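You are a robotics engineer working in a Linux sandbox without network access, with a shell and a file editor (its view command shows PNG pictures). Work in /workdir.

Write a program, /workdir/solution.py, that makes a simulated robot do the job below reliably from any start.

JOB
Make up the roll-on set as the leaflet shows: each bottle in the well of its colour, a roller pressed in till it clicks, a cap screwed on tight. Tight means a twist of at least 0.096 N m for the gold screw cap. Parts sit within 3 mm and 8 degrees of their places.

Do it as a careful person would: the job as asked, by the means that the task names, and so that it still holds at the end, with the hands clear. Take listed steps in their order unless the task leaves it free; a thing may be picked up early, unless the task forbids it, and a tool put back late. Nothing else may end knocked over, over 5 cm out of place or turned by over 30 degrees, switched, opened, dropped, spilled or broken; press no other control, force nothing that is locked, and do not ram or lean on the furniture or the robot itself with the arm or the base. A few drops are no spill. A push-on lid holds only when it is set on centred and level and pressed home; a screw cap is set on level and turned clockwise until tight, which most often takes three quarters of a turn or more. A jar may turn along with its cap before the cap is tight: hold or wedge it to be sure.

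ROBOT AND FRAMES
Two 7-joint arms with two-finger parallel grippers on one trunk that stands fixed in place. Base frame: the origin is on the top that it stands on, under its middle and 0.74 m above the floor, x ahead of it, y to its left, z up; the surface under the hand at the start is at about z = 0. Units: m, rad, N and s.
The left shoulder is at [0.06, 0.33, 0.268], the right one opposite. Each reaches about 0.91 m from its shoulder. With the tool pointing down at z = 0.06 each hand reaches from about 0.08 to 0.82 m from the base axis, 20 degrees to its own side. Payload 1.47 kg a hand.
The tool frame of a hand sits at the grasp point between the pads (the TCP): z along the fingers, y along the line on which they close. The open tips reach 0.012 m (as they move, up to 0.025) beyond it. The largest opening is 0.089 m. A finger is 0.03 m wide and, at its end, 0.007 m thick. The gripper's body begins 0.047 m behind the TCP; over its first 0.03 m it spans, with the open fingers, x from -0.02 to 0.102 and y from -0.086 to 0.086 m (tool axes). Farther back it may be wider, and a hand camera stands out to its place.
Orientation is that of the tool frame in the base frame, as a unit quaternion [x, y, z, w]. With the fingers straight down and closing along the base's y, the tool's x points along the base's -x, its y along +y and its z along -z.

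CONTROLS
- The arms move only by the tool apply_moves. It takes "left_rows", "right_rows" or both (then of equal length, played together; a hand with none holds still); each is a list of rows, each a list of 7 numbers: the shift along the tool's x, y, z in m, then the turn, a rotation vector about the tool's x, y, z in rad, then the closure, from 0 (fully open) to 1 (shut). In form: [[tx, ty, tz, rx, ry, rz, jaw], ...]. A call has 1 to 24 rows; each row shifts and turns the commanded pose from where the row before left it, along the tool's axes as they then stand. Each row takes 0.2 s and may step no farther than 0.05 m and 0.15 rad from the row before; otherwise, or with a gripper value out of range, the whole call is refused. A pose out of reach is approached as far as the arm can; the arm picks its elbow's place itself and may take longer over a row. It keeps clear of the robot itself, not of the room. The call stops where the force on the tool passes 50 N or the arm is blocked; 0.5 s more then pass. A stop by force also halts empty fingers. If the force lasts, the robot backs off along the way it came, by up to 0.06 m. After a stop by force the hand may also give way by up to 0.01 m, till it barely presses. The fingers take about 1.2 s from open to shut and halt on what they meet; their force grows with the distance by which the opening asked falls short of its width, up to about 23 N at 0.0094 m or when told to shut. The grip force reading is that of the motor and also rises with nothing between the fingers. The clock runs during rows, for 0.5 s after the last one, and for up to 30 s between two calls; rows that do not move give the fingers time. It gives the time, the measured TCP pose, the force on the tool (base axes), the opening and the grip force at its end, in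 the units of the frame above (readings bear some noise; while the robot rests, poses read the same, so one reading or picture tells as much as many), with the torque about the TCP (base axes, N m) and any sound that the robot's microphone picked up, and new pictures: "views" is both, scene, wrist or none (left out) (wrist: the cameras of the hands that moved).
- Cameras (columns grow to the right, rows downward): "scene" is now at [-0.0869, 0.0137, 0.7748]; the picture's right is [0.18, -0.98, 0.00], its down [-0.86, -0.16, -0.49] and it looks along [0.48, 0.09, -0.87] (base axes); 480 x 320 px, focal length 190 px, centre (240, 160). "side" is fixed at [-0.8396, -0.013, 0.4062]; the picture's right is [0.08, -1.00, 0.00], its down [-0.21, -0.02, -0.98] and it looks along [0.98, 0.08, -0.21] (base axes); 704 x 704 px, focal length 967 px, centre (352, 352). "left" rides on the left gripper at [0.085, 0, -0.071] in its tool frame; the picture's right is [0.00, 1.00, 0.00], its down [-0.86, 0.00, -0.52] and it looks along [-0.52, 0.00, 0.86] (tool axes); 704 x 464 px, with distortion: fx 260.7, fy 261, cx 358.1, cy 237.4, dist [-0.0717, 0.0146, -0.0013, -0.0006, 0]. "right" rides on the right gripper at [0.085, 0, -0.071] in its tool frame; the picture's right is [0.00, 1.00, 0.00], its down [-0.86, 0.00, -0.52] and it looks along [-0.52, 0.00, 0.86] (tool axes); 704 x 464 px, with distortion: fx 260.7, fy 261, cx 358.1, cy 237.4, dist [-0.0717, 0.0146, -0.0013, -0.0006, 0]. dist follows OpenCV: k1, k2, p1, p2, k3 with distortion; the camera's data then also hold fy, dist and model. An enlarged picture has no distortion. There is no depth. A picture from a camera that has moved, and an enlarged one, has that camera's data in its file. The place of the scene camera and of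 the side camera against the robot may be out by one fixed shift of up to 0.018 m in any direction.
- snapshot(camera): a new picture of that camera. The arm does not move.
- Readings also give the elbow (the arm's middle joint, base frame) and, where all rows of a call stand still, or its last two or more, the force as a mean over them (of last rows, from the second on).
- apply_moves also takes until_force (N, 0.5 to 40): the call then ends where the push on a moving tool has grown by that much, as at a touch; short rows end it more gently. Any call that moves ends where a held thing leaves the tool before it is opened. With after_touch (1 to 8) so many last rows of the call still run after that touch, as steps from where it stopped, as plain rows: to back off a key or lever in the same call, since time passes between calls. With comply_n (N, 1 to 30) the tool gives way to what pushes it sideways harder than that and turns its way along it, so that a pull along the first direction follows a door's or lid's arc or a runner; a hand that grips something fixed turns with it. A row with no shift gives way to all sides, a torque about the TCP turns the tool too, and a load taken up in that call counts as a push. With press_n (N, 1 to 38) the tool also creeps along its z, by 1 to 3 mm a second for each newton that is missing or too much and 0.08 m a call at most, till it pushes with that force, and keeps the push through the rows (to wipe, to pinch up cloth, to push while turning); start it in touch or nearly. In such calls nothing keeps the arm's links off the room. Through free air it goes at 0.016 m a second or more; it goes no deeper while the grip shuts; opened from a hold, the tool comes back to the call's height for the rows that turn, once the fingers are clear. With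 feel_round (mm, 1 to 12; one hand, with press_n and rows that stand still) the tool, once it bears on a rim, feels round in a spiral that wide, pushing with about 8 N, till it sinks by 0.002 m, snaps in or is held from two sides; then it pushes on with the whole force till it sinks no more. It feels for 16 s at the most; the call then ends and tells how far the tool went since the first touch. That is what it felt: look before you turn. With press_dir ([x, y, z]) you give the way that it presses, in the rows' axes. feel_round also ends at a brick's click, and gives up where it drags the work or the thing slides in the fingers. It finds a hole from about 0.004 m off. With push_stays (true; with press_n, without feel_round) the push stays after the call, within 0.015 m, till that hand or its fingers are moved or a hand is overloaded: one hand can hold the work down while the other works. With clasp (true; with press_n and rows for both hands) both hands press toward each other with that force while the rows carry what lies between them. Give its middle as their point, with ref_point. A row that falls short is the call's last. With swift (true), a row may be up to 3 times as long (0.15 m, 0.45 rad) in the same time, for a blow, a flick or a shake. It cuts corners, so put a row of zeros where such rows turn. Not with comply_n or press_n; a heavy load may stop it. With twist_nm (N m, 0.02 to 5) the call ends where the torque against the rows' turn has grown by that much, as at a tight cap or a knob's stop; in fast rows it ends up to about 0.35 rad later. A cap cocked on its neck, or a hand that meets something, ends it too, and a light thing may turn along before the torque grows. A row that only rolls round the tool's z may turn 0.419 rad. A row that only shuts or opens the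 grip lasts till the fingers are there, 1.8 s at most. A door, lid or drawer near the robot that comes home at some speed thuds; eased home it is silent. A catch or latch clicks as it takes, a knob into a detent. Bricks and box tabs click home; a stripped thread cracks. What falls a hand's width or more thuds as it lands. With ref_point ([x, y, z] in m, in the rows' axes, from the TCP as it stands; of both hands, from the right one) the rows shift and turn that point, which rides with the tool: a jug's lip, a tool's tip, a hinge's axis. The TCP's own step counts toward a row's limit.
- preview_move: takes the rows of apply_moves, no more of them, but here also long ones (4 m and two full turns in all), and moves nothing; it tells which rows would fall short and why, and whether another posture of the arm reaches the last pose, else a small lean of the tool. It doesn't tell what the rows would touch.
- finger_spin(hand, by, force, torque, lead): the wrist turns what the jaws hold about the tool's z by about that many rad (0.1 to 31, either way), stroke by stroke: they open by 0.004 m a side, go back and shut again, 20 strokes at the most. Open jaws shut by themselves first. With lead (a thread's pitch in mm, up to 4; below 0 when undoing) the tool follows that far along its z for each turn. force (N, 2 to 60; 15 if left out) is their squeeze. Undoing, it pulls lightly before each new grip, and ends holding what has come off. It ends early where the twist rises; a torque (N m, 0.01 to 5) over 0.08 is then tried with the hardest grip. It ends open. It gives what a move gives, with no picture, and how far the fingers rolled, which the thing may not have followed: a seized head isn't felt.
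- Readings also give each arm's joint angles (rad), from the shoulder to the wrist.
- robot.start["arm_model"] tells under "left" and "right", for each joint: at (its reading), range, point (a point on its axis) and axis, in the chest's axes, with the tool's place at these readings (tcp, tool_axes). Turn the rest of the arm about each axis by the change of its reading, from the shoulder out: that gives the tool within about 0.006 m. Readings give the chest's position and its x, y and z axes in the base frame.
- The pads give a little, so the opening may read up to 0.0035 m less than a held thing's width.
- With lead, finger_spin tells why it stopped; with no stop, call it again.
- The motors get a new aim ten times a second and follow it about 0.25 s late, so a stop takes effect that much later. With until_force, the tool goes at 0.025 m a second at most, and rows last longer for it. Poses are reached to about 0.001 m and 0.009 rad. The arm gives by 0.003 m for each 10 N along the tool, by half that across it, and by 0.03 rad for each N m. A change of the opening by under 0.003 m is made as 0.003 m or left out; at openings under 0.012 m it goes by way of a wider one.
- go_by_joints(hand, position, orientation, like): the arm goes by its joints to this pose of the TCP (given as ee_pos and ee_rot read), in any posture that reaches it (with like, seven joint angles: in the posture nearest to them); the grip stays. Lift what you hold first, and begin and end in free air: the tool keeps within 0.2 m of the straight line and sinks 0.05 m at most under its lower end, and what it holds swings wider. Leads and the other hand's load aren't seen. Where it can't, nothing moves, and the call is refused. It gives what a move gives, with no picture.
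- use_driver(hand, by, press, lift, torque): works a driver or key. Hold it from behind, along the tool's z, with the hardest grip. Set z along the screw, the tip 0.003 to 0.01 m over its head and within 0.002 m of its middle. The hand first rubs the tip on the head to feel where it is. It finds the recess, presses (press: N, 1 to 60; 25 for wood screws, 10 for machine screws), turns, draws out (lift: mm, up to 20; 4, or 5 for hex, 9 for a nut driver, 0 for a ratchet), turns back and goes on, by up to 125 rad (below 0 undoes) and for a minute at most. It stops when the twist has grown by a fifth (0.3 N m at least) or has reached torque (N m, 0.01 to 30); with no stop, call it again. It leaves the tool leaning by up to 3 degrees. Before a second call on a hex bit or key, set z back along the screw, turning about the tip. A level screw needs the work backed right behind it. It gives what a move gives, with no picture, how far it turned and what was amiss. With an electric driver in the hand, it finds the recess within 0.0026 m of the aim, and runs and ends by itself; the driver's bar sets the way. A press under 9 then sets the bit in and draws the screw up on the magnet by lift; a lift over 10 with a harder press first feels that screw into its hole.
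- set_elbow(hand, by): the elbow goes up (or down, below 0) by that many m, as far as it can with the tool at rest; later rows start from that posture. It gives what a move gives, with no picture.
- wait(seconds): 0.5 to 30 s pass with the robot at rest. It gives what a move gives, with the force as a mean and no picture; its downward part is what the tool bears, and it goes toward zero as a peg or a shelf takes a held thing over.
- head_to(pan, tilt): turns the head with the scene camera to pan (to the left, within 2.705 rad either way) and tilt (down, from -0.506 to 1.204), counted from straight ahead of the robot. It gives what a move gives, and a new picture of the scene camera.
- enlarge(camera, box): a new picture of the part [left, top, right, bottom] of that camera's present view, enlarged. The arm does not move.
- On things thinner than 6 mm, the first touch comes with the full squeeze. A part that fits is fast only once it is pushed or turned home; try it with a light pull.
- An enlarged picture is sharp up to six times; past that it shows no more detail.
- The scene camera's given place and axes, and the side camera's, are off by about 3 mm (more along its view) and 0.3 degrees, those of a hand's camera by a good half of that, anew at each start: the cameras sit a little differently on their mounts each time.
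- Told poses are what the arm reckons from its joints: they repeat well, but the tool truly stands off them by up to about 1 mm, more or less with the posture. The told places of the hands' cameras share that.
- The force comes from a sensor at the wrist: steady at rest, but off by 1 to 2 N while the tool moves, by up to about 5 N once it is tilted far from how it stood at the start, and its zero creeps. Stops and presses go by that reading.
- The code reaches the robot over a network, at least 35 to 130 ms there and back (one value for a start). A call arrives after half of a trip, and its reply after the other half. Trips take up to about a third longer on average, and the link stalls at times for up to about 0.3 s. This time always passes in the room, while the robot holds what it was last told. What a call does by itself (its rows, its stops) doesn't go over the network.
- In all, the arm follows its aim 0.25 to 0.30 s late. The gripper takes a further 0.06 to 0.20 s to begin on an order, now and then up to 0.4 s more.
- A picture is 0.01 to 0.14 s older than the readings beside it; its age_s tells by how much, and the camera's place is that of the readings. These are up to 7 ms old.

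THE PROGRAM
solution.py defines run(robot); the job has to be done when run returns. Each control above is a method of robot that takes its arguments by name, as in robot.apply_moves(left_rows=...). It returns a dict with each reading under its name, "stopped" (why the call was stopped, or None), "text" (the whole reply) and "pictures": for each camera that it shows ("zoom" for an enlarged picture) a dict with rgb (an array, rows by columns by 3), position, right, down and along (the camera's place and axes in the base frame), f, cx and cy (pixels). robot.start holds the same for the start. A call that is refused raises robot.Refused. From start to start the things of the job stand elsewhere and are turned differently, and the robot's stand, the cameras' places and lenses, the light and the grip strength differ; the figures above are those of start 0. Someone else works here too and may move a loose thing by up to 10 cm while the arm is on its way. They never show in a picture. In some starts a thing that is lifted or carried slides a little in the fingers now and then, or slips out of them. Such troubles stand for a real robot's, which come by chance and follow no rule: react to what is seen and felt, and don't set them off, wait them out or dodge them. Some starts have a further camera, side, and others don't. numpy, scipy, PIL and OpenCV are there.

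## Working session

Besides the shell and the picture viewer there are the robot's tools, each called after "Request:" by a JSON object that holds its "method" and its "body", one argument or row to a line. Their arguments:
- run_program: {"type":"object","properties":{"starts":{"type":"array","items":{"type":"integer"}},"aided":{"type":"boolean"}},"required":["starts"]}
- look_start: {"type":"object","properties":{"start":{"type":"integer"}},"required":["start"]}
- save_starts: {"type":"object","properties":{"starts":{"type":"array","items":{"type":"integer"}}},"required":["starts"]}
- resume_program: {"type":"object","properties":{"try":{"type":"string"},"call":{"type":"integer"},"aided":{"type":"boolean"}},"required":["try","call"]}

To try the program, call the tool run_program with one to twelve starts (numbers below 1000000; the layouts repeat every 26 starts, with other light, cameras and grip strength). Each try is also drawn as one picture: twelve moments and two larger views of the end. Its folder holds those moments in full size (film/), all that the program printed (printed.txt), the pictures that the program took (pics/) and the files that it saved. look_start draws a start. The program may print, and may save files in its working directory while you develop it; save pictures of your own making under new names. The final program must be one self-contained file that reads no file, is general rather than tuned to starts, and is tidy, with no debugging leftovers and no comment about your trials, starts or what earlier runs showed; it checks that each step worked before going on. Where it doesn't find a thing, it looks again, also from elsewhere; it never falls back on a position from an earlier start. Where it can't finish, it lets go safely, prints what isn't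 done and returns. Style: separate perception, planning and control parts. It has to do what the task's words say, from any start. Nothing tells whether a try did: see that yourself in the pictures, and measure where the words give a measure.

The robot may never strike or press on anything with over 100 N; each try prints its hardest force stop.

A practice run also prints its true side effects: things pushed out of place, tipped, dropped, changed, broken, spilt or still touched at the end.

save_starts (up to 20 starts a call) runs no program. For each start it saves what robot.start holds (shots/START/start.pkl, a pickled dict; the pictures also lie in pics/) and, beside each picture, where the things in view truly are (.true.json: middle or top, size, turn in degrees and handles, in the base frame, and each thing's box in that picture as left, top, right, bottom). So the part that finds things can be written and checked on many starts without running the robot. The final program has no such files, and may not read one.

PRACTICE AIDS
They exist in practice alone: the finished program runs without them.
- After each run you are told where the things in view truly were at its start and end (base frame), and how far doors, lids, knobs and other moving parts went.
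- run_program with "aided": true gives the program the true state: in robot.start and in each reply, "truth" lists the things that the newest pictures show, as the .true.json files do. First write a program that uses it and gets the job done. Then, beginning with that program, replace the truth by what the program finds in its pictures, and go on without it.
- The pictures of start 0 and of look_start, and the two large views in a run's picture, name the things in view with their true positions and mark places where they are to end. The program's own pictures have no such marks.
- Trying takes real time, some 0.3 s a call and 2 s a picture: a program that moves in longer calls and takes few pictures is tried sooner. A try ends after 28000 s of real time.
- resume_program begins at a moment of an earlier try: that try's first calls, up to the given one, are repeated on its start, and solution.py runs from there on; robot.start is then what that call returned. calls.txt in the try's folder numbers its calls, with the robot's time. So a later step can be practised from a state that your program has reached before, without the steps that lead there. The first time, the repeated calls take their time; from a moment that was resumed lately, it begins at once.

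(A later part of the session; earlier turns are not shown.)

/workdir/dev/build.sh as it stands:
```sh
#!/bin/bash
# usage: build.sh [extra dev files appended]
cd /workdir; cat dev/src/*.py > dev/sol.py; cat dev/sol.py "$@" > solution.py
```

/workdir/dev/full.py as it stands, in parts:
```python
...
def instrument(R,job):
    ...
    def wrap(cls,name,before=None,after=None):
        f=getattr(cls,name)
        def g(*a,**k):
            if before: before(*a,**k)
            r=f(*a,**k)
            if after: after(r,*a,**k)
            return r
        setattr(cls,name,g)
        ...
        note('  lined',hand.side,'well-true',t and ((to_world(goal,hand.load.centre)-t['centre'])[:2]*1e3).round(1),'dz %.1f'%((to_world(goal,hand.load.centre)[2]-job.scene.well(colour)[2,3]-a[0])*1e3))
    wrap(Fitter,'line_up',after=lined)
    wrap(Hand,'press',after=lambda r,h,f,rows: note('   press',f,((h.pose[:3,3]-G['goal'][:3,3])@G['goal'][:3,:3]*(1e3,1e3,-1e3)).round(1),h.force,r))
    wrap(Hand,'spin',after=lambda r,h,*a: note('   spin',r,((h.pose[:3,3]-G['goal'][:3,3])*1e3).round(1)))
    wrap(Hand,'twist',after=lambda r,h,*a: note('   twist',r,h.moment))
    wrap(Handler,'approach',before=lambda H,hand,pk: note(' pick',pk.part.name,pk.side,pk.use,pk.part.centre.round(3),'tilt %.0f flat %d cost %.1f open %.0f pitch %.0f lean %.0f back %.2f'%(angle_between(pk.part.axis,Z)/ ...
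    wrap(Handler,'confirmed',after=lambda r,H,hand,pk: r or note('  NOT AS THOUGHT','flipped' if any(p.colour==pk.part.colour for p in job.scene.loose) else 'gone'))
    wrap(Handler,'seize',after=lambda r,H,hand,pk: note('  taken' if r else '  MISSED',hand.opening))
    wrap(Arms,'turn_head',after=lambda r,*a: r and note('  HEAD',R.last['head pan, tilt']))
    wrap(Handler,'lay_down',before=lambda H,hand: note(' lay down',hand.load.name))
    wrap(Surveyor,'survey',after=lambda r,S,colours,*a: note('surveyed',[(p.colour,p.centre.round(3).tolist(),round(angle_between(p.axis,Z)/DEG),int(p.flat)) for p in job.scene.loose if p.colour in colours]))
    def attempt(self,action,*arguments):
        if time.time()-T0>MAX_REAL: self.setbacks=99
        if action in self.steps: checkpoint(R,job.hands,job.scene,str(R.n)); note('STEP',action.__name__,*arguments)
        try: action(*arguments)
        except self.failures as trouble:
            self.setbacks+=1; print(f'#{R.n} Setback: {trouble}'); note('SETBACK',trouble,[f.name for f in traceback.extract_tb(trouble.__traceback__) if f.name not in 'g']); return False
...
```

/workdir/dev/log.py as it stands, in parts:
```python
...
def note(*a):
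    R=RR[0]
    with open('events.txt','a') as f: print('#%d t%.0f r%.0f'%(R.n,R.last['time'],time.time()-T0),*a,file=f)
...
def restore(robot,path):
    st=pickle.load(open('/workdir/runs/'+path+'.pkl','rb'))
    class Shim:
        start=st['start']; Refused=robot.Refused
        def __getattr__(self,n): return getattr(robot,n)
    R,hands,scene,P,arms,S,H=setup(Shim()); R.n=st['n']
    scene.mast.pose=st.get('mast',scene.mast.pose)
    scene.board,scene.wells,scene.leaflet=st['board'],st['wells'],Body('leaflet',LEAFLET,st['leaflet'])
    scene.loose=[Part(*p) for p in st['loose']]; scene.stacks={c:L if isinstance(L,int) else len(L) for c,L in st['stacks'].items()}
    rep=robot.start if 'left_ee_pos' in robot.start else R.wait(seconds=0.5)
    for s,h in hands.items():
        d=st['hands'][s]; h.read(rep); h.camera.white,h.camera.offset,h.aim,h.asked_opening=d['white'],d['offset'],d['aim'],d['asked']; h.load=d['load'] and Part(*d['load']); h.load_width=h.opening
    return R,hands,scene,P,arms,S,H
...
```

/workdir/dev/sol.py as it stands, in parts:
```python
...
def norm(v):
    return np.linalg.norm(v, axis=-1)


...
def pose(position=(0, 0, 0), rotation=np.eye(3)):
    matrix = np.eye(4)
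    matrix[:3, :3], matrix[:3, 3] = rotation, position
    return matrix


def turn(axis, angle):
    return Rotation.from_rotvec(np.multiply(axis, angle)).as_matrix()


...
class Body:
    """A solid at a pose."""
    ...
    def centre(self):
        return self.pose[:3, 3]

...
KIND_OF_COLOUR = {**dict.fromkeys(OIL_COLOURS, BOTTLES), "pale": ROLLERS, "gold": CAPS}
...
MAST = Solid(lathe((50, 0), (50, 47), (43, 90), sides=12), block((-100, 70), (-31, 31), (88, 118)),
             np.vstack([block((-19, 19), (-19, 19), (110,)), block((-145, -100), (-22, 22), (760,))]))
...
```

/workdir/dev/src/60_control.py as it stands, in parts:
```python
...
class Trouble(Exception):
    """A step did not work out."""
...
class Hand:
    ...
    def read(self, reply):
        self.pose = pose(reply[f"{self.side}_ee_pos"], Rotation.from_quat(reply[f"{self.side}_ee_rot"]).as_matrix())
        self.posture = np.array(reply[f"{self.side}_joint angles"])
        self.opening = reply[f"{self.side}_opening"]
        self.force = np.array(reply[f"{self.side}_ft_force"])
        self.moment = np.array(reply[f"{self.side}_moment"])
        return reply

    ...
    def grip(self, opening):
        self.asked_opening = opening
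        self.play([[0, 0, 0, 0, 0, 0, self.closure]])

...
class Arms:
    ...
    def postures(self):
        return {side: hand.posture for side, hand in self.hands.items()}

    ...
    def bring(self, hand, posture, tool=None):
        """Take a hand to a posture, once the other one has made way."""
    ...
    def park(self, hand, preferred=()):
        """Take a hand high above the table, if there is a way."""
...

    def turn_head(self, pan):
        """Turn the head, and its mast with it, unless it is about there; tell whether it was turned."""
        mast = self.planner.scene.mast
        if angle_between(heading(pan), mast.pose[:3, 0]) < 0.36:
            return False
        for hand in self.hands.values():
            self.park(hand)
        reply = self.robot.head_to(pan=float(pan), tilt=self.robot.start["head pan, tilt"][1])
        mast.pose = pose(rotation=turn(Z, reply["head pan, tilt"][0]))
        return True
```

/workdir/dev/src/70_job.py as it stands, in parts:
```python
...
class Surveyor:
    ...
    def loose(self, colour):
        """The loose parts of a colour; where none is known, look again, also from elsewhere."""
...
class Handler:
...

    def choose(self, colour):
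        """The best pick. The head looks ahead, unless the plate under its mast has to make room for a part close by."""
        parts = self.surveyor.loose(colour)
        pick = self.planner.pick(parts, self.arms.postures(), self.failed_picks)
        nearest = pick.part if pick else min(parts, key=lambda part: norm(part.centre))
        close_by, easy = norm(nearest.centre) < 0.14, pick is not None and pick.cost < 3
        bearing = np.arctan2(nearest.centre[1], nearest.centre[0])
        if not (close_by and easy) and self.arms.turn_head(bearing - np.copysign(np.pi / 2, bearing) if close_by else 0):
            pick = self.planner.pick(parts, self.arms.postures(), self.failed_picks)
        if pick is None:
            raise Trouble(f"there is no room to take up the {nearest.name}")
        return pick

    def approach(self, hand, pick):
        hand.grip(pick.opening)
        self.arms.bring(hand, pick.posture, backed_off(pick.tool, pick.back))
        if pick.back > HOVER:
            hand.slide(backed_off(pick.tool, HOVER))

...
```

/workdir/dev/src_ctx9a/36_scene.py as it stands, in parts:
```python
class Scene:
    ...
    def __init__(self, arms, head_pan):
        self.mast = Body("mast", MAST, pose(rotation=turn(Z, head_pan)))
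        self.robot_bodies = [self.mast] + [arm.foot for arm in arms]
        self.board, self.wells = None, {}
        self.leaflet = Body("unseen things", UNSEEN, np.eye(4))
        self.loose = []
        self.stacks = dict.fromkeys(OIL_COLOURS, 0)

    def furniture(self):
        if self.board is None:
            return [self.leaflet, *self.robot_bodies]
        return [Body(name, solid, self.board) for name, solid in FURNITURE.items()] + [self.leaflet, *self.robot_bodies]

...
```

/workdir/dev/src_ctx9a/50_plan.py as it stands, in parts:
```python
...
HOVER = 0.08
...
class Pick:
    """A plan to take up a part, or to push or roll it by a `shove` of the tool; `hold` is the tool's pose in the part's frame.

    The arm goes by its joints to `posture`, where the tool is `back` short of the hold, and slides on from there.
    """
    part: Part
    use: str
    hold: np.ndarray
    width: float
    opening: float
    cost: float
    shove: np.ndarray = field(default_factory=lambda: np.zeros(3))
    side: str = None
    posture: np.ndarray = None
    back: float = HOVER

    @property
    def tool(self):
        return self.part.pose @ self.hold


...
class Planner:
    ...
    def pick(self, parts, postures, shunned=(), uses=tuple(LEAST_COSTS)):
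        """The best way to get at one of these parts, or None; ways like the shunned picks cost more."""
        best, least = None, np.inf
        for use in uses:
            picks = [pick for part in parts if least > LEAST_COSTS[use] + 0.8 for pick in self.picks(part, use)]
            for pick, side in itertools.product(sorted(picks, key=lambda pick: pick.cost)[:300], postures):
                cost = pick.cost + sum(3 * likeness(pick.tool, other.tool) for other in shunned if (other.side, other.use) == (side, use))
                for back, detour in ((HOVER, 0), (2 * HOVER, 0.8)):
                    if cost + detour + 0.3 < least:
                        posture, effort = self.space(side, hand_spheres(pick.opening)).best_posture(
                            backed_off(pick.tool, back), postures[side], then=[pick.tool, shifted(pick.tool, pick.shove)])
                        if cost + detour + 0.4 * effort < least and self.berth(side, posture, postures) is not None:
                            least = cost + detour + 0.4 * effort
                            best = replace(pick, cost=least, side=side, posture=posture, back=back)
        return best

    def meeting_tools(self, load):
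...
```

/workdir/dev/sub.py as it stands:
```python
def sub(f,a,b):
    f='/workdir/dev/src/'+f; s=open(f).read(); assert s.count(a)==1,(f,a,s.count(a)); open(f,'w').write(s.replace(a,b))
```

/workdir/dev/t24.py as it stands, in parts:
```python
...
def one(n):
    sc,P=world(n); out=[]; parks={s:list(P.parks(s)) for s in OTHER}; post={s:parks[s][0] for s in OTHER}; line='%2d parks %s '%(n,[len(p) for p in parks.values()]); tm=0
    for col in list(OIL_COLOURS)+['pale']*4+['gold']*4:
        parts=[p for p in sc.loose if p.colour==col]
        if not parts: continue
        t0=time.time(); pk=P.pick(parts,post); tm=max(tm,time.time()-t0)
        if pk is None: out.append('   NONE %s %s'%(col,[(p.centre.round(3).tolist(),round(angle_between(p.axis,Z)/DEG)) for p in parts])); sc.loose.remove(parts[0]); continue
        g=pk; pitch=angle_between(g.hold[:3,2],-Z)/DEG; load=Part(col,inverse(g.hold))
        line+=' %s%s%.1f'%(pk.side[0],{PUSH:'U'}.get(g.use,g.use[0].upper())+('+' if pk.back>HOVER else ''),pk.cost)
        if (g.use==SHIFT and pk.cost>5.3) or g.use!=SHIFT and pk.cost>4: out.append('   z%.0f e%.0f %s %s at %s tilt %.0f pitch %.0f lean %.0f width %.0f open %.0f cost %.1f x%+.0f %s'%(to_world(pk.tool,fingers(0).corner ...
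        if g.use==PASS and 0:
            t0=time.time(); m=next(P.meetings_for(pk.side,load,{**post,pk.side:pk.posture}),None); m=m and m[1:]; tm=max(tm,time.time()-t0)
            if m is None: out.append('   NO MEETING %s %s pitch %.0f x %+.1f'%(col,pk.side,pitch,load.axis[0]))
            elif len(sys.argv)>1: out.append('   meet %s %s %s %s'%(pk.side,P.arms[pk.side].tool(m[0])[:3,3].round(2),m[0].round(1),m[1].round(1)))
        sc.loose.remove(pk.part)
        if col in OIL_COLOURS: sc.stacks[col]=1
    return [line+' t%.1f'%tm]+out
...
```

```bash
cd /workdir/dev; export OMP_NUM_THREADS=1 OPENBLAS_NUM_THREADS=1; python - <<'E'
from sub import sub
sub('36_scene.py','''        self.mast = Body("mast", MAST, pose(rotation=turn(Z, head_pan)))
''','''        self.usual_pan = self.pan = head_pan
        self.mast = Body("mast", MAST, pose(rotation=turn(Z, head_pan)))
''')
sub('36_scene.py','''    def furniture(self):''','''    def turn_mast(self, pan):
        self.pan, self.mast.pose = pan, pose(rotation=turn(Z, pan))

    def furniture(self):''')
sub('50_plan.py','''    The arm goes by its joints to `posture`, where the tool is `back` short of the hold, and slides on from there.
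''','''    With the head at `pan`, the arm goes by its joints to `posture`, where the tool is `back` short of the hold,
    and slides on from there.
''')
sub('50_plan.py','''    back: float = HOVER

''','''    back: float = HOVER
    pan: float = None

''')
sub('50_plan.py','''best = replace(pick, cost=least, side=side, posture=posture, back=back)
        return best
''','''best = replace(pick, cost=least, side=side, posture=posture, back=back, pan=self.scene.pan)
        return best

    def pick_at_any_pan(self, parts, postures, shunned):
        """The best pick; for a part close by, the head may turn so that the plate under its mast is out of the way."""
        present, best = self.scene.pan, None
        bearings = [np.arctan2(part.centre[1], part.centre[0]) for part in parts if norm(part.centre) < 0.14]
        for pan in [self.scene.usual_pan] + [bearing - np.copysign(np.pi / 2, bearing) for bearing in bearings]:
            if best is None or best.cost > 3:
                self.scene.turn_mast(pan)
                pick = self.pick(parts, postures, shunned)
                if best is None or pick and pick.cost < best.cost - 0.2:
                    best = pick
        self.scene.turn_mast(present)
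        return best
''')
s=open('src/60_control.py').read(); i=s.index('    def turn_head(self, pan):')
open('src/60_control.py','w').write(s[:i]+'''    def turn_head(self, pan):
        """Turn the head, and its mast with it, once the hands are out of the way."""
        if abs(pan - self.planner.scene.pan) > 0.03:
            for hand in self.hands.values():
                self.park(hand)
            reply = self.robot.head_to(pan=float(pan), tilt=self.robot.start["head pan, tilt"][1])
            self.planner.scene.turn_mast(reply["head pan, tilt"][0])


''')
s=open('src/70_job.py').read(); i=s.index('    def choose(self, colour):'); j=s.index('    def approach(self')
open('src/70_job.py','w').write(s[:i]+'''    def choose(self, colour):
        pick = self.planner.pick_at_any_pan(self.surveyor.loose(colour), self.arms.postures(), self.failed_picks)
        if pick is None:
            raise Trouble(f"there is no room to take up a {colour} {KIND_OF_COLOUR[colour].name}")
        return pick

'''+s[j:])
sub('70_job.py','''        hand.grip(pick.opening)
        self.arms.bring(''','''        self.arms.turn_head(pick.pan)
        hand.grip(pick.opening)
        self.arms.bring(''')
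s=open('full.py').read()
s=s.replace("wrap(Arms,'turn_head',after=lambda r,*a: r and note('  HEAD',R.last['head pan, tilt']))","wrap(Arms,'turn_head',before=lambda A,pan: abs(pan-job.scene.pan)>0.03 and note('  HEAD',round(pan,2)))")
open('full.py','w').write(s)
s=open('log.py').read()
s=s.replace("scene.mast.pose=st.get('mast',scene.mast.pose)","M=st.get('mast',scene.mast.pose); scene.turn_mast(np.arctan2(M[1,0],M[0,0]))")
open('log.py','w').write(s)
s=open('t24.py').read()
s=s.replace("pk=P.pick(parts,post);","pk=P.pick_at_any_pan(parts,post,());").replace("+('+' if pk.back>HOVER else ''),","+('+' if pk.back>HOVER else '')+('h' if pk.pan!=sc.pan else ''),")
open('t24.py','w').write(s)
E
./build.sh; time python t24.py | grep -v '^   z'
```

```text
 0 parks [7, 2]  rP1.7 rF0.3 lF0.4 rP1.5 lP1.7 lP1.9 lS5.6 lU8.4 lP1.3 lP1.4 lP1.5 rP+2.2 t8.1
 1 parks [7, 2]  rF0.2 rF0.2 lF0.3 lF0.3 lP1.4 rS4.7 rS5.7 lU8.0 lP1.4 lP1.8 rP3.5 rS5.6 t4.5
 2 parks [7, 2]  rF0.4 lPh2.0 lF0.3 rF0.3 lP1.5 lP1.7 lP1.7 lS5.3 rP1.4 lP1.8 rP3.4 rS5.4 t2.6
 3 parks [7, 2]  rF0.2 rF0.4 lP2.0 rP1.7 rP2.5 rP3.0 rS4.6 lR8.5 lP1.2 lP1.6 lP3.1 lSh5.0 t4.0
 4 parks [7, 2]  rF0.2 rF0.2 lP1.4 lF0.3 rP1.3 lP1.6 lP2.4 rP3.1 lP1.7 lP1.9 lP2.3 lP2.4 t1.0
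 5 parks [7, 4]  rP1.3 lPh2.7 lF0.3 lP1.3 lP2.0 lP3.6 lS5.5 rU7.2 lP1.2 lP1.4 lP1.7 rP3.6 t8.1
 6 parks [7, 2]  lP1.3 rF0.4 lP1.3 rP1.5 lF0.4 lP1.4 lP2.7 rP4.5 lF0.4 lP1.3 lP1.5 rFh1.1 t3.6
 7 parks [7, 2]  rF0.2 lP+h3.1 lP1.8 rP1.4 lP1.4 lP1.5 lP1.7 rP2.0 lP1.4 lP1.4 lP1.4 rP+2.3 t0.6
 8 parks [7, 4]  lP1.3 lP1.6 lP1.3 lF0.5 lP1.4 lP1.5 lP1.5 lP3.0 lP1.3 lP1.5 lP1.8 rS4.7 t1.6
 9 parks [7, 2]  rF0.3 rP3.8 lS5.1 lP1.3 rP1.4 lP1.6 rP2.6 lS5.2 lP1.6 lP2.6 rS4.5 rSh5.5 t3.8
10 parks [7, 2]  rP2.2 rP1.9 lF0.2 lF0.2 lP1.6 lP1.7 lP2.5 lP3.5 lP1.4 lP1.9 lP2.6 rS5.0 t1.0
11 parks [7, 2]  lF0.3 rF0.2 rP1.8 rS6.1 lF0.4 lP1.6 lP1.8 lU10.0 lP1.3 lP1.4 rP+h3.1 lS5.0 t5.6
12 parks [7, 4]  rF0.3 lP1.7 lP2.0 rP1.3 lP1.5 lP1.9 lP2.5 rU7.6 lP1.3 lP1.5 rP3.7 rSh4.8 t4.8
13 parks [7, 2]  lP2.0 rF0.3 lP1.5 lF0.2 rP1.8 lP1.9 lP3.6 rR8.5 rP1.3 rP2.4 lP2.5 lP3.3 t8.4
14 parks [7, 2]  lP1.6 rF0.2 lF0.3 lF0.3 rP1.5 rP2.0 rP4.1 lS4.5 lP1.3 lP2.2 rP3.6 lS4.9 t3.0
15 parks [7, 4]  rS4.3 lPh2.5 lP1.7 rS4.4 lP1.9 lP1.9 rP2.9 lU10.8 lP1.2 lP1.9 rP2.2 rS6.5 t10.7
16 parks [7, 2]  lP1.7 lF0.5 lP1.7 rP1.6 rP1.3 rP1.3 lP1.4 lP3.0 lP1.4 lP2.0 lP2.5 lSh6.1 t1.4
17 parks [7, 2]  rF0.2 lP2.4 lP2.0 lF1.0 lP1.5 lP1.7 lP2.9 rP3.7 lP1.6 lP2.1 lP2.9 lPh2.7 t1.0
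18 parks [7, 2]  rP1.3 rP2.8 lF0.3 lP1.4 rP1.3 rP1.7 rP2.8 lS4.5 lP1.3 rP1.8 lP2.0 rP3.4 t0.5
19 parks [7, 4]  rF0.3 rF0.3 lP1.8 lP1.3 lP1.3 lP1.6 lP2.0 rS5.3 lP1.3 rP1.6 lP1.8 lS4.4 t1.4
20 parks [7, 4]  lS6.4 lS+5.4 lF0.2 rF0.3 rF0.5 lP1.3 lP1.4 lUh7.3 lP1.2 rP1.7 rP3.7 rU9.2 t9.5
21 parks [7, 2]  rF0.2 lPh1.9 lF0.3 rP2.0 lP1.6 lP1.9 lU9.3 rR10.2 lP1.5 lP1.5 lF+2.2 lP2.6 t10.6
22 parks [7, 2]  rP1.9 rP2.0 lP1.8 rP1.8 rP1.4 lP1.9 lS4.8 lS4.8 lP1.7 lP1.9 lP3.3 lS4.6 t1.7
23 parks [7, 2]  rP1.7 rP2.5 lP1.7 lF0.3 lP1.4 lP1.8 lP1.8 lP1.7 rP1.9 lP2.0 lPh3.1 t1.4
24 parks [7, 2]  rP1.6 rP+4.8 lP1.7 rF0.5 lP1.3 rP1.9 lP2.1 lP1.3 lP1.3 lP1.8 rP2.4 t1.4
25 parks [7, 2]  rP1.3 lF0.3 lF0.3 lP1.3 lP1.4 lP1.5 lP2.3 lS5.3 lP1.5 lS4.4 rP2.4 lS5.2 t3.8
real	1m39.974s
user	3m10.149s
sys	0m2.589s
```

```bash
cd /workdir; dev/build.sh dev/log.py dev/full.py; python -c "import ast;ast.parse(open('solution.py').read())"
```

```text
(no output)
```

Request:
{"method": "run_program", "body": {
  "starts": [98,99,93,89,81,91,76,77,75,94,78,83],
  "aided": true
}}

```text
start 98: the program ran to its end; ended at 1194 s after 588 calls; force stops 0; side effects: none; picture: runs/047_start98/film.png
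truly, at the start (base frame, m): purple roll-on bottle middle [0.293, -0.117, 0.033], turned 43.0 degrees; blue roll-on bottle middle [0.482, 0.262, 0.042], turned -133.0 degrees; green roll-on bottle middle [0.122, -0.187, 0.042], turned 34.0 degrees; red roll-on bottle middle [0.294, -0.167, 0.014], turned 55.0 degrees; roller ball insert middle [0.452, 0.029, 0.008], turned -9.0 degrees; roller ball insert middle [0.285, 0.152, 0.009], turned 22.0 degrees; roller ball insert middle [0.141, -0.078, 0.024], turned -135.0 degrees; gold screw cap middle [0.251, 0.267, 0.013], turned -37.0 degrees; gold screw cap middle [0.522, 0.391, 0.013], turned -117.0 degrees; gold screw cap middle [0.061, -0.196, 0.022], turned 8.0 degrees; gold screw cap middle [0.107, -0.253, 0.022], turned 134.0 degrees; roll-on set leaflet middle [0.541, -0.086, 0.133], turned -141.0 degrees; marble oil stand middle [0.304, 0.028, 0.024], turned -135.0 degrees; roll-on board middle [0.304, 0.028, 0.011], turned -135.0 degrees
truly, at the end (base frame, m): purple roll-on bottle middle [0.372, 0.096, 0.052], turned 133.0 degrees; blue roll-on bottle middle [0.327, 0.051, 0.052], turned -137.0 degrees; green roll-on bottle middle [0.282, 0.006, 0.052], turned -47.0 degrees; red roll-on bottle middle [0.236, -0.04, 0.052], turned 133.0 degrees; roller ball insert middle [0.282, 0.006, 0.088], turned 54.0 degrees; roller ball insert middle [0.327, 0.051, 0.088], turned 172.0 degrees; roller ball insert middle [0.236, -0.04, 0.088], turned -128.0 degrees; roller ball insert middle [0.372, 0.096, 0.088], turned 39.0 degrees; gold screw cap middle [0.282, 0.006, 0.09], turned -167.0 degrees; gold screw cap middle [0.236, -0.04, 0.09], turned -12.0 degrees; gold screw cap middle [0.327, 0.051, 0.09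], turned 46.0 degrees; gold screw cap middle [0.372, 0.096, 0.09], turned 76.0 degrees; roll-on set leaflet middle [0.541, -0.086, 0.133], turned -141.0 degrees; marble oil stand middle [0.304, 0.028, 0.024], turned -135.0 degrees; roll-on board middle [0.304, 0.028, 0.011], turned -135.0 degrees
The set is made up.
refusals 21
real 1924 s

start 99: the program ran to its end; ended at 1356 s after 761 calls; force stops 0; side effects: none; picture: runs/047_start99/film.png
truly, at the start (base frame, m): purple roll-on bottle middle [0.53, 0.168, 0.014], turned -107.0 degrees; blue roll-on bottle middle [0.552, 0.29, 0.042], turned -155.0 degrees; green roll-on bottle middle [0.098, 0.076, 0.014], turned -130.0 degrees; red roll-on bottle middle [0.254, -0.026, 0.042], turned -134.0 degrees; roller ball insert middle [0.4, 0.009, 0.009], turned 152.0 degrees; roller ball insert middle [0.472, 0.401, 0.009], turned 179.0 degrees; roller ball insert middle [0.318, -0.013, 0.009], turned -104.0 degrees; roller ball insert middle [0.164, -0.135, 0.017], turned 147.0 degrees; gold screw cap middle [0.4, 0.431, 0.013], turned 140.0 degrees; gold screw cap middle [0.645, 0.362, 0.013], turned 46.0 degrees; gold screw cap middle [0.085, -0.071, 0.025], turned -135.0 degrees; gold screw cap middle [0.106, -0.106, 0.022], turned -47.0 degrees; roll-on set leaflet middle [0.472, -0.067, 0.133], turned -135.0 degrees; marble oil stand middle [0.339, 0.134, 0.024], turned -135.0 degrees; roll-on board middle [0.339, 0.134, 0.011], turned -135.0 degrees
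truly, at the end (base frame, m): purple roll-on bottle middle [0.408, 0.202, 0.052], turned 133.0 degrees; blue roll-on bottle middle [0.362, 0.157, 0.052], turned -137.0 degrees; green roll-on bottle middle [0.317, 0.112, 0.052], turned 133.0 degrees; red roll-on bottle middle [0.272, 0.066, 0.052], turned -137.0 degrees; roller ball insert middle [0.408, 0.202, 0.088], turned 49.0 degrees; roller ball insert middle [0.317, 0.112, 0.088], turned -54.0 degrees; roller ball insert middle [0.362, 0.157, 0.088], turned -32.0 degrees; roller ball insert middle [0.272, 0.066, 0.088], turned -95.0 degrees; gold screw cap middle [0.317, 0.112, 0.09], turned -29.0 degrees; gold screw cap middle [0.408, 0.202, 0.09], turned 63.0 degrees; gold screw cap middle [0.362, 0.157, 0.09], turned -149.0 degrees; gold screw cap middle [0.272, 0.066, 0.09], turned 48.0 degrees; roll-on set leaflet middle [0.472, -0.067, 0.133], turned -135.0 degrees; marble oil stand middle [0.34, 0.134, 0.024], turned -135.0 degrees; roll-on board middle [0.34, 0.134, 0.011], turned -135.0 degrees
#82 Setback: the green bottle left the right hand
#581 Setback: the left hand missed the gold cap
The set is made up.
refusals 12
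real 2199 s

start 93: the program ran to its end; ended at 1635 s after 739 calls; force stops 0; side effects: none; picture: runs/047_start93/film.png
truly, at the start (base frame, m): purple roll-on bottle middle [0.414, -0.02, 0.03], turned -55.0 degrees; blue roll-on bottle middle [0.393, 0.308, 0.014], turned -36.0 degrees; green roll-on bottle middle [0.131, 0.011, 0.014], turned -4.0 degrees; red roll-on bottle middle [0.292, -0.137, 0.033], turned 45.0 degrees; roller ball insert middle [0.523, 0.169, 0.018], turned 101.0 degrees; roller ball insert middle [0.612, 0.24, 0.018], turned 106.0 degrees; roller ball insert middle [0.341, -0.064, 0.008], turned -44.0 degrees; roller ball insert middle [0.196, 0.044, 0.008], turned 63.0 degrees; gold screw cap middle [0.57, 0.198, 0.022], turned -135.0 degrees; gold screw cap middle [0.54, 0.387, 0.013], turned 148.0 degrees; gold screw cap middle [0.129, -0.143, 0.022], turned -19.0 degrees; gold screw cap middle [0.055, -0.201, 0.016], turned -134.0 degrees; roll-on set leaflet middle [0.518, -0.071, 0.133], turned -138.0 degrees; marble oil stand middle [0.339, 0.064, 0.024], turned -135.0 degrees; roll-on board middle [0.339, 0.064, 0.011], turned -135.0 degrees
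truly, at the end (base frame, m): purple roll-on bottle middle [0.407, 0.131, 0.052], turned 43.0 degrees; blue roll-on bottle middle [0.362, 0.086, 0.052], turned -137.0 degrees; green roll-on bottle middle [0.317, 0.041, 0.052], turned 133.0 degrees; red roll-on bottle middle [0.272, -0.004, 0.052], turned 133.0 degrees; roller ball insert middle [0.317, 0.041, 0.088], turned 25.0 degrees; roller ball insert middle [0.272, -0.004, 0.088], turned 28.0 degrees; roller ball insert middle [0.407, 0.131, 0.088], turned -83.0 degrees; roller ball insert middle [0.362, 0.086, 0.088], turned 65.0 degrees; gold screw cap middle [0.362, 0.086, 0.09], turned 51.0 degrees; gold screw cap middle [0.272, -0.004, 0.09], turned 44.0 degrees; gold screw cap middle [0.317, 0.041, 0.09], turned 47.0 degrees; gold screw cap middle [0.407, 0.131, 0.09], turned -143.0 degrees; marble oil stand middle [0.34, 0.064, 0.024], turned -135.0 degrees; roll-on set leaflet middle [0.518, -0.072, 0.133], turned -138.0 degrees; roll-on board middle [0.34, 0.064, 0.011], turned -135.0 degrees
#590 Setback: no gold cap could be taken up
The set is made up.
refusals 53
real 2648 s

start 89: the program ran to its end; ended at 1457 s after 751 calls; force stops 0; side effects: none; picture: runs/047_start89/film.png
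truly, at the start (base frame, m): purple roll-on bottle middle [0.523, 0.161, 0.033], turned 72.0 degrees; blue roll-on bottle middle [0.19, 0.166, 0.014], turned 76.0 degrees; green roll-on bottle middle [0.19, -0.035, 0.042], turned 128.0 degrees; red roll-on bottle middle [0.325, 0.021, 0.042], turned -19.0 degrees; roller ball insert middle [0.445, 0.297, 0.024], turned -135.0 degrees; roller ball insert middle [0.354, 0.238, 0.017], turned 63.0 degrees; roller ball insert middle [0.42, 0.09, 0.008], turned 166.0 degrees; roller ball insert middle [0.139, -0.104, 0.017], turned 120.0 degrees; gold screw cap middle [0.657, 0.462, 0.013], turned 64.0 degrees; gold screw cap middle [0.57, 0.344, 0.022], turned 82.0 degrees; gold screw cap middle [0.066, -0.118, 0.018], turned -135.0 degrees; gold screw cap middle [0.105, -0.048, 0.022], turned -157.0 degrees; roll-on set leaflet middle [0.51, -0.018, 0.133], turned -132.0 degrees; marble oil stand middle [0.339, 0.134, 0.024], turned -135.0 degrees; roll-on board middle [0.339, 0.134, 0.011], turned -135.0 degrees
truly, at the end (base frame, m): purple roll-on bottle middle [0.407, 0.202, 0.052], turned 133.0 degrees; blue roll-on bottle middle [0.362, 0.157, 0.052], turned 133.0 degrees; green roll-on bottle middle [0.317, 0.112, 0.052], turned -137.0 degrees; red roll-on bottle middle [0.272, 0.066, 0.052], turned 43.0 degrees; roller ball insert middle [0.272, 0.066, 0.088], turned 77.0 degrees; roller ball insert middle [0.362, 0.157, 0.088], turned -117.0 degrees; roller ball insert middle [0.407, 0.202, 0.088], turned 58.0 degrees; roller ball insert middle [0.317, 0.112, 0.088], turned -122.0 degrees; gold screw cap middle [0.272, 0.066, 0.09], turned 20.0 degrees; gold screw cap middle [0.317, 0.112, 0.09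], turned -133.0 degrees; gold screw cap middle [0.407, 0.202, 0.09], turned -136.0 degrees; gold screw cap middle [0.362, 0.157, 0.09], turned 43.0 degrees; roll-on set leaflet middle [0.51, -0.018, 0.133], turned -132.0 degrees; marble oil stand middle [0.34, 0.134, 0.024], turned -135.0 degrees; roll-on board middle [0.34, 0.134, 0.011], turned -135.0 degrees
#459 Setback: no pale roller could be taken up
The set is made up.
refusals 14
real 2265 s

start 81: the program ran to its end; ended at 1097 s after 595 calls; force stops 0; side effects: none; picture: runs/047_start81/film.png
truly, at the start (base frame, m): purple roll-on bottle middle [0.392, 0.009, 0.014], turned 178.0 degrees; blue roll-on bottle middle [0.691, 0.362, 0.014], turned 29.0 degrees; green roll-on bottle middle [0.159, -0.08, 0.042], turned -18.0 degrees; red roll-on bottle middle [0.26, -0.045, 0.042], turned 48.0 degrees; roller ball insert middle [0.445, 0.099, 0.009], turned -105.0 degrees; roller ball insert middle [0.512, 0.32, 0.017], turned -58.0 degrees; roller ball insert middle [0.219, -0.001, 0.017], turned -15.0 degrees; roller ball insert middle [0.152, -0.182, 0.008], turned 44.0 degrees; gold screw cap middle [0.544, 0.347, 0.022], turned -126.0 degrees; gold screw cap middle [0.407, 0.305, 0.022], turned 135.0 degrees; gold screw cap middle [0.076, -0.061, 0.022], turned 14.0 degrees; gold screw cap middle [0.107, 0.085, 0.013], turned -33.0 degrees; roll-on set leaflet middle [0.508, -0.065, 0.133], turned -129.0 degrees; marble oil stand middle [0.339, 0.134, 0.024], turned -135.0 degrees; roll-on board middle [0.339, 0.134, 0.011], turned -135.0 degrees
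truly, at the end (base frame, m): purple roll-on bottle middle [0.407, 0.202, 0.052], turned -137.0 degrees; blue roll-on bottle middle [0.362, 0.157, 0.052], turned 43.0 degrees; green roll-on bottle middle [0.317, 0.112, 0.052], turned -47.0 degrees; red roll-on bottle middle [0.272, 0.066, 0.052], turned 43.0 degrees; roller ball insert middle [0.317, 0.112, 0.088], turned -157.0 degrees; roller ball insert middle [0.407, 0.202, 0.088], turned 99.0 degrees; roller ball insert middle [0.362, 0.157, 0.088], turned -173.0 degrees; roller ball insert middle [0.272, 0.066, 0.088], turned -104.0 degrees; gold screw cap middle [0.317, 0.112, 0.09], turned -163.0 degrees; gold screw cap middle [0.272, 0.066, 0.09], turned 47.0 degrees; gold screw cap middle [0.407, 0.202, 0.09], turned 95.0 degrees; gold screw cap middle [0.362, 0.157, 0.09], turned 60.0 degrees; roll-on set leaflet middle [0.508, -0.065, 0.133], turned -129.0 degrees; marble oil stand middle [0.34, 0.134, 0.024], turned -135.0 degrees; roll-on board middle [0.34, 0.134, 0.011], turned -135.0 degrees
The set is made up.
refusals 20
real 1832 s

start 91: the program ran to its end; ended at 1056 s after 552 calls; force stops 0; side effects: none; picture: runs/047_start91/film.png
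truly, at the start (base frame, m): purple roll-on bottle middle [0.472, 0.259, 0.042], turned 150.0 degrees; blue roll-on bottle middle [0.639, 0.25, 0.014], turned -97.0 degrees; green roll-on bottle middle [0.166, -0.033, 0.042], turned 151.0 degrees; red roll-on bottle middle [0.28, -0.089, 0.028], turned 29.0 degrees; roller ball insert middle [0.546, 0.203, 0.008], turned 70.0 degrees; roller ball insert middle [0.505, 0.301, 0.017], turned 32.0 degrees; roller ball insert middle [0.197, 0.01, 0.017], turned 37.0 degrees; roller ball insert middle [0.202, 0.156, 0.009], turned -64.0 degrees; gold screw cap middle [0.425, 0.341, 0.018], turned 160.0 degrees; gold screw cap middle [0.541, 0.364, 0.022], turned -91.0 degrees; gold screw cap middle [0.099, -0.181, 0.013], turned -121.0 degrees; gold screw cap middle [0.2, -0.089, 0.022], turned -151.0 degrees; roll-on set leaflet middle [0.511, -0.036, 0.133], turned -139.0 degrees; marble oil stand middle [0.339, 0.134, 0.024], turned -135.0 degrees; roll-on board middle [0.339, 0.134, 0.011], turned -135.0 degrees
truly, at the end (base frame, m): purple roll-on bottle middle [0.407, 0.202, 0.052], turned -47.0 degrees; blue roll-on bottle middle [0.362, 0.157, 0.052], turned 133.0 degrees; green roll-on bottle middle [0.317, 0.112, 0.052], turned -137.0 degrees; red roll-on bottle middle [0.272, 0.066, 0.052], turned 133.0 degrees; roller ball insert middle [0.362, 0.157, 0.088], turned -148.0 degrees; roller ball insert middle [0.272, 0.066, 0.088], turned -95.0 degrees; roller ball insert middle [0.407, 0.202, 0.088], turned -57.0 degrees; roller ball insert middle [0.317, 0.112, 0.088], turned -13.0 degrees; gold screw cap middle [0.362, 0.157, 0.09], turned -158.0 degrees; gold screw cap middle [0.317, 0.112,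 0.09], turned -139.0 degrees; gold screw cap middle [0.407, 0.202, 0.09], turned -2.0 degrees; gold screw cap middle [0.272, 0.066, 0.09], turned 51.0 degrees; roll-on set leaflet middle [0.511, -0.036, 0.133], turned -139.0 degrees; marble oil stand middle [0.34, 0.134, 0.024], turned -135.0 degrees; roll-on board middle [0.34, 0.134, 0.011], turned -135.0 degrees
The set is made up.
refusals 22
real 1797 s

start 76: the program ran to its end; ended at 1063 s after 585 calls; force stops 0; side effects: none; picture: runs/047_start76/film.png
truly, at the start (base frame, m): purple roll-on bottle middle [0.476, 0.189, 0.042], turned 154.0 degrees; blue roll-on bottle middle [0.425, 0.42, 0.014], turned -116.0 degrees; green roll-on bottle middle [0.049, -0.222, 0.014], turned 58.0 degrees; red roll-on bottle middle [0.396, 0.023, 0.014], turned -63.0 degrees; roller ball insert middle [0.4, 0.101, 0.018], turned 52.0 degrees; roller ball insert middle [0.543, 0.32, 0.018], turned -24.0 degrees; roller ball insert middle [0.262, -0.077, 0.008], turned -110.0 degrees; roller ball insert middle [0.115, 0.036, 0.008], turned -168.0 degrees; gold screw cap middle [0.624, 0.388, 0.013], turned -148.0 degrees; gold screw cap middle [0.572, 0.285, 0.022], turned 137.0 degrees; gold screw cap middle [0.084, -0.104, 0.022], turned -55.0 degrees; gold screw cap middle [0.148, -0.064, 0.022], turned -86.0 degrees; roll-on set leaflet middle [0.477, -0.08, 0.133], turned -130.0 degrees; marble oil stand middle [0.304, 0.099, 0.024], turned -135.0 degrees; roll-on board middle [0.304, 0.099, 0.011], turned -135.0 degrees
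truly, at the end (base frame, m): purple roll-on bottle middle [0.372, 0.167, 0.052], turned 133.0 degrees; blue roll-on bottle middle [0.327, 0.122, 0.052], turned -47.0 degrees; green roll-on bottle middle [0.282, 0.076, 0.052], turned 43.0 degrees; red roll-on bottle middle [0.236, 0.031, 0.052], turned 43.0 degrees; roller ball insert middle [0.282, 0.076, 0.088], turned 54.0 degrees; roller ball insert middle [0.236, 0.031, 0.088], turned -114.0 degrees; roller ball insert middle [0.327, 0.122, 0.088], turned 27.0 degrees; roller ball insert middle [0.372, 0.167, 0.088], turned 100.0 degrees; gold screw cap middle [0.327, 0.122, 0.09], turned 128.0 degrees; gold screw cap middle [0.236, 0.031, 0.09], turned 42.0 degrees; gold screw cap middle [0.372, 0.167, 0.09], turned 48.0 degrees; gold screw cap middle [0.282, 0.076, 0.09], turned 43.0 degrees; roll-on set leaflet middle [0.477, -0.08, 0.133], turned -130.0 degrees; marble oil stand middle [0.304, 0.099, 0.024], turned -135.0 degrees; roll-on board middle [0.304, 0.099, 0.011], turned -135.0 degrees
The set is made up.
refusals 66
real 1753 s

start 77: the program ran to its end; ended at 987 s after 533 calls; force stops 0; side effects: none; picture: runs/047_start77/film.png
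truly, at the start (base frame, m): purple roll-on bottle middle [0.416, 0.036, 0.014], turned 19.0 degrees; blue roll-on bottle middle [0.536, 0.462, 0.033], turned 99.0 degrees; green roll-on bottle middle [0.216, 0.113, 0.042], turned -20.0 degrees; red roll-on bottle middle [0.366, -0.01, 0.014], turned 98.0 degrees; roller ball insert middle [0.499, 0.244, 0.018], turned -120.0 degrees; roller ball insert middle [0.612, 0.39, 0.008], turned 98.0 degrees; roller ball insert middle [0.21, -0.013, 0.018], turned -115.0 degrees; roller ball insert middle [0.134, -0.161, 0.018], turned -105.0 degrees; gold screw cap middle [0.409, 0.418, 0.013], turned -48.0 degrees; gold screw cap middle [0.51, 0.319, 0.022], turned 47.0 degrees; gold screw cap middle [0.148, -0.111, 0.022], turned -120.0 degrees; gold screw cap middle [0.097, -0.125, 0.022], turned -33.0 degrees; roll-on set leaflet middle [0.516, -0.057, 0.133], turned -134.0 degrees; marble oil stand middle [0.339, 0.134, 0.024], turned -135.0 degrees; roll-on board middle [0.339, 0.134, 0.011], turned -135.0 degrees
truly, at the end (base frame, m): purple roll-on bottle middle [0.407, 0.202, 0.052], turned -47.0 degrees; blue roll-on bottle middle [0.362, 0.157, 0.052], turned 43.0 degrees; green roll-on bottle middle [0.317, 0.112, 0.052], turned -137.0 degrees; red roll-on bottle middle [0.272, 0.067, 0.052], turned -137.0 degrees; roller ball insert middle [0.362, 0.157, 0.088], turned -83.0 degrees; roller ball insert middle [0.317, 0.112, 0.088], turned 33.0 degrees; roller ball insert middle [0.407, 0.202, 0.088], turned -151.0 degrees; gold screw cap middle [0.272, 0.067, 0.09], turned -101.0 degrees; gold screw cap middle [0.407, 0.202, 0.09], turned -129.0 degrees; gold screw cap middle [0.317, 0.112, 0.09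], turned -136.0 degrees; gold screw cap middle [0.362, 0.157, 0.09], turned -130.0 degrees; marble oil stand middle [0.34, 0.134, 0.024], turned -135.0 degrees; roll-on set leaflet middle [0.516, -0.057, 0.133], turned -134.0 degrees; roll-on board middle [0.34, 0.134, 0.011], turned -135.0 degrees
The set is made up.
refusals 15
real 1715 s

start 75: the program ran to its end; ended at 1031 s after 528 calls; force stops 0; side effects: none; picture: runs/047_start75/film.png
truly, at the start (base frame, m): purple roll-on bottle middle [0.496, 0.211, 0.042], turned -62.0 degrees; blue roll-on bottle middle [0.322, 0.314, 0.014], turned -148.0 degrees; green roll-on bottle middle [0.198, -0.182, 0.014], turned 20.0 degrees; red roll-on bottle middle [0.394, 0.008, 0.014], turned 144.0 degrees; roller ball insert middle [0.351, -0.011, 0.008], turned 1.0 degrees; roller ball insert middle [0.563, 0.465, 0.009], turned -148.0 degrees; roller ball insert middle [0.198, -0.02, 0.018], turned 90.0 degrees; roller ball insert middle [0.1, 0.026, 0.008], turned 174.0 degrees; gold screw cap middle [0.649, 0.252, 0.013], turned 110.0 degrees; gold screw cap middle [0.575, 0.365, 0.022], turned -23.0 degrees; gold screw cap middle [0.194, -0.084, 0.022], turned -56.0 degrees; gold screw cap middle [0.103, -0.059, 0.022], turned -157.0 degrees; roll-on set leaflet middle [0.513, -0.069, 0.133], turned -130.0 degrees; marble oil stand middle [0.339, 0.134, 0.024], turned -135.0 degrees; roll-on board middle [0.339, 0.134, 0.011], turned -135.0 degrees
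truly, at the end (base frame, m): purple roll-on bottle middle [0.407, 0.202, 0.052], turned -47.0 degrees; blue roll-on bottle middle [0.362, 0.157, 0.052], turned 133.0 degrees; green roll-on bottle middle [0.317, 0.112, 0.052], turned 43.0 degrees; red roll-on bottle middle [0.272, 0.066, 0.052], turned 43.0 degrees; roller ball insert middle [0.272, 0.066, 0.088], turned 40.0 degrees; roller ball insert middle [0.362, 0.157, 0.088], turned 15.0 degrees; roller ball insert middle [0.317, 0.112, 0.088], turned 59.0 degrees; roller ball insert middle [0.407, 0.202, 0.088], turned 151.0 degrees; gold screw cap middle [0.362, 0.157, 0.09], turned 108.0 degrees; gold screw cap middle [0.317, 0.112, 0.09], turned -128.0 degrees; gold screw cap middle [0.272, 0.066, 0.09], turned 47.0 degrees; gold screw cap middle [0.407, 0.202, 0.09], turned 50.0 degrees; marble oil stand middle [0.34, 0.134, 0.024], turned -135.0 degrees; roll-on set leaflet middle [0.529, -0.073, 0.133], turned -133.0 degrees; roll-on board middle [0.34, 0.134, 0.011], turned -135.0 degrees
#124 Setback: the left hand missed the blue bottle
The set is made up.
refusals 19
real 1705 s

start 94: the program ran to its end; ended at 1083 s after 531 calls; force stops 0; side effects: none; picture: runs/047_start94/film.png
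truly, at the start (base frame, m): purple roll-on bottle middle [0.432, 0.062, 0.014], turned 5.0 degrees; blue roll-on bottle middle [0.33, 0.292, 0.014], turned -127.0 degrees; green roll-on bottle middle [0.148, -0.065, 0.042], turned 175.0 degrees; red roll-on bottle middle [0.344, -0.024, 0.014], turned -163.0 degrees; roller ball insert middle [0.51, 0.166, 0.008], turned -72.0 degrees; roller ball insert middle [0.268, 0.191, 0.008], turned 172.0 degrees; roller ball insert middle [0.235, -0.047, 0.017], turned -26.0 degrees; roller ball insert middle [0.205, -0.074, 0.017], turned -72.0 degrees; gold screw cap middle [0.591, 0.313, 0.022], turned -163.0 degrees; gold screw cap middle [0.68, 0.43, 0.013], turned -147.0 degrees; gold screw cap middle [0.151, 0.076, 0.017], turned -154.0 degrees; marble oil stand middle [0.339, 0.134, 0.024], turned -135.0 degrees; roll-on board middle [0.339, 0.134, 0.011], turned -135.0 degrees; roll-on set leaflet middle [0.47, -0.078, 0.133], turned -133.0 degrees
truly, at the end (base frame, m): purple roll-on bottle middle [0.408, 0.202, 0.052], turned 43.0 degrees; blue roll-on bottle middle [0.362, 0.157, 0.052], turned -47.0 degrees; green roll-on bottle middle [0.317, 0.112, 0.052], turned 133.0 degrees; red roll-on bottle middle [0.272, 0.066, 0.052], turned -47.0 degrees; roller ball insert middle [0.408, 0.202, 0.088], turned -119.0 degrees; roller ball insert middle [0.317, 0.112, 0.088], turned 58.0 degrees; roller ball insert middle [0.272, 0.066, 0.088], turned -121.0 degrees; gold screw cap middle [0.317, 0.112, 0.09], turned -138.0 degrees; gold screw cap middle [0.272, 0.066, 0.09], turned 77.0 degrees; gold screw cap middle [0.362, 0.157, 0.09], turned -17.0 degrees; gold screw cap middle [0.408, 0.202, 0.09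], turned -59.0 degrees; roll-on set leaflet middle [0.47, -0.078, 0.133], turned -133.0 degrees; marble oil stand middle [0.34, 0.134, 0.024], turned -135.0 degrees; roll-on board middle [0.34, 0.134, 0.011], turned -135.0 degrees
The set is made up.
refusals 21
real 1760 s

start 78: the program ran to its end; ended at 971 s after 504 calls; force stops 0; side effects: none; picture: runs/047_start78/film.png
truly, at the start (base frame, m): purple roll-on bottle middle [0.515, 0.125, 0.014], turned -111.0 degrees; blue roll-on bottle middle [0.506, 0.377, 0.042], turned -155.0 degrees; green roll-on bottle middle [0.197, -0.107, 0.042], turned 68.0 degrees; red roll-on bottle middle [0.392, 0.03, 0.014], turned 139.0 degrees; roller ball insert middle [0.55, 0.215, 0.008], turned 30.0 degrees; roller ball insert middle [0.393, 0.312, 0.009], turned -177.0 degrees; roller ball insert middle [0.317, -0.034, 0.009], turned -140.0 degrees; roller ball insert middle [0.168, -0.159, 0.008], turned -6.0 degrees; gold screw cap middle [0.587, 0.378, 0.022], turned 45.0 degrees; gold screw cap middle [0.603, 0.307, 0.022], turned -43.0 degrees; gold screw cap middle [0.139, 0.074, 0.016], turned 107.0 degrees; gold screw cap middle [0.114, -0.066, 0.022], turned -118.0 degrees; roll-on set leaflet middle [0.556, -0.018, 0.133], turned -134.0 degrees; marble oil stand middle [0.339, 0.134, 0.024], turned -135.0 degrees; roll-on board middle [0.339, 0.134, 0.011], turned -135.0 degrees
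truly, at the end (base frame, m): purple roll-on bottle middle [0.407, 0.202, 0.052], turned 133.0 degrees; blue roll-on bottle middle [0.362, 0.157, 0.052], turned 43.0 degrees; green roll-on bottle middle [0.317, 0.112, 0.052], turned -137.0 degrees; red roll-on bottle middle [0.272, 0.067, 0.052], turned 43.0 degrees; roller ball insert middle [0.362, 0.157, 0.088], turned -126.0 degrees; roller ball insert middle [0.317, 0.112, 0.088], turned -126.0 degrees; roller ball insert middle [0.272, 0.067, 0.088], turned 177.0 degrees; roller ball insert middle [0.407, 0.202, 0.088], turned 88.0 degrees; gold screw cap middle [0.272, 0.067, 0.09], turned 43.0 degrees; gold screw cap middle [0.317, 0.112, 0.09], turned -133.0 degrees; gold screw cap middle [0.362, 0.157, 0.09], turned 65.0 degrees; gold screw cap middle [0.407, 0.202, 0.09], turned -133.0 degrees; marble oil stand middle [0.34, 0.134, 0.024], turned -135.0 degrees; roll-on board middle [0.339, 0.134, 0.011], turned -135.0 degrees; roll-on set leaflet middle [0.556, -0.018, 0.133], turned -134.0 degrees
#409 Setback: the gold cap left the right hand
The set is made up.
refusals 11
real 1649 s

start 83: the program ran to its end; ended at 1167 s after 616 calls; force stops 0; side effects: none; picture: runs/047_start83/film.png
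truly, at the start (base frame, m): purple roll-on bottle middle [0.482, 0.036, 0.014], turned 17.0 degrees; blue roll-on bottle middle [0.547, 0.29, 0.042], turned -166.0 degrees; green roll-on bottle middle [0.112, 0.014, 0.014], turned -157.0 degrees; red roll-on bottle middle [0.337, -0.128, 0.014], turned -101.0 degrees; roller ball insert middle [0.475, 0.205, 0.018], turned 79.0 degrees; roller ball insert middle [0.512, 0.377, 0.008], turned 167.0 degrees; roller ball insert middle [0.33, -0.068, 0.009], turned -85.0 degrees; roller ball insert middle [0.109, -0.107, 0.018], turned -42.0 degrees; gold screw cap middle [0.459, 0.326, 0.016], turned 136.0 degrees; gold screw cap middle [0.618, 0.245, 0.022], turned 74.0 degrees; gold screw cap middle [0.116, -0.196, 0.022], turned -20.0 degrees; gold screw cap middle [0.132, 0.091, 0.013], turned 172.0 degrees; roll-on set leaflet middle [0.513, -0.133, 0.133], turned -128.0 degrees; marble oil stand middle [0.339, 0.064, 0.024], turned -135.0 degrees; roll-on board middle [0.339, 0.064, 0.011], turned -135.0 degrees
truly, at the end (base frame, m): purple roll-on bottle middle [0.408, 0.131, 0.052], turned -47.0 degrees; blue roll-on bottle middle [0.362, 0.086, 0.052], turned -137.0 degrees; green roll-on bottle middle [0.317, 0.041, 0.052], turned -47.0 degrees; red roll-on bottle middle [0.272, -0.004, 0.052], turned -137.0 degrees; roller ball insert middle [0.272, -0.004, 0.088], turned -122.0 degrees; roller ball insert middle [0.317, 0.041, 0.088], turned -103.0 degrees; roller ball insert middle [0.362, 0.086, 0.088], turned -149.0 degrees; roller ball insert middle [0.408, 0.131, 0.088], turned -125.0 degrees; gold screw cap middle [0.272, -0.004, 0.09], turned 63.0 degrees; gold screw cap middle [0.317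, 0.041, 0.09], turned 43.0 degrees; gold screw cap middle [0.408, 0.131, 0.09], turned 43.0 degrees; gold screw cap middle [0.362, 0.086, 0.09], turned 105.0 degrees; roll-on set leaflet middle [0.513, -0.133, 0.133], turned -128.0 degrees; marble oil stand middle [0.34, 0.064, 0.024], turned -135.0 degrees; roll-on board middle [0.34, 0.064, 0.011], turned -135.0 degrees
#91 Setback: the right hand missed the green bottle
The set is made up.
refusals 6
real 1903 s
```

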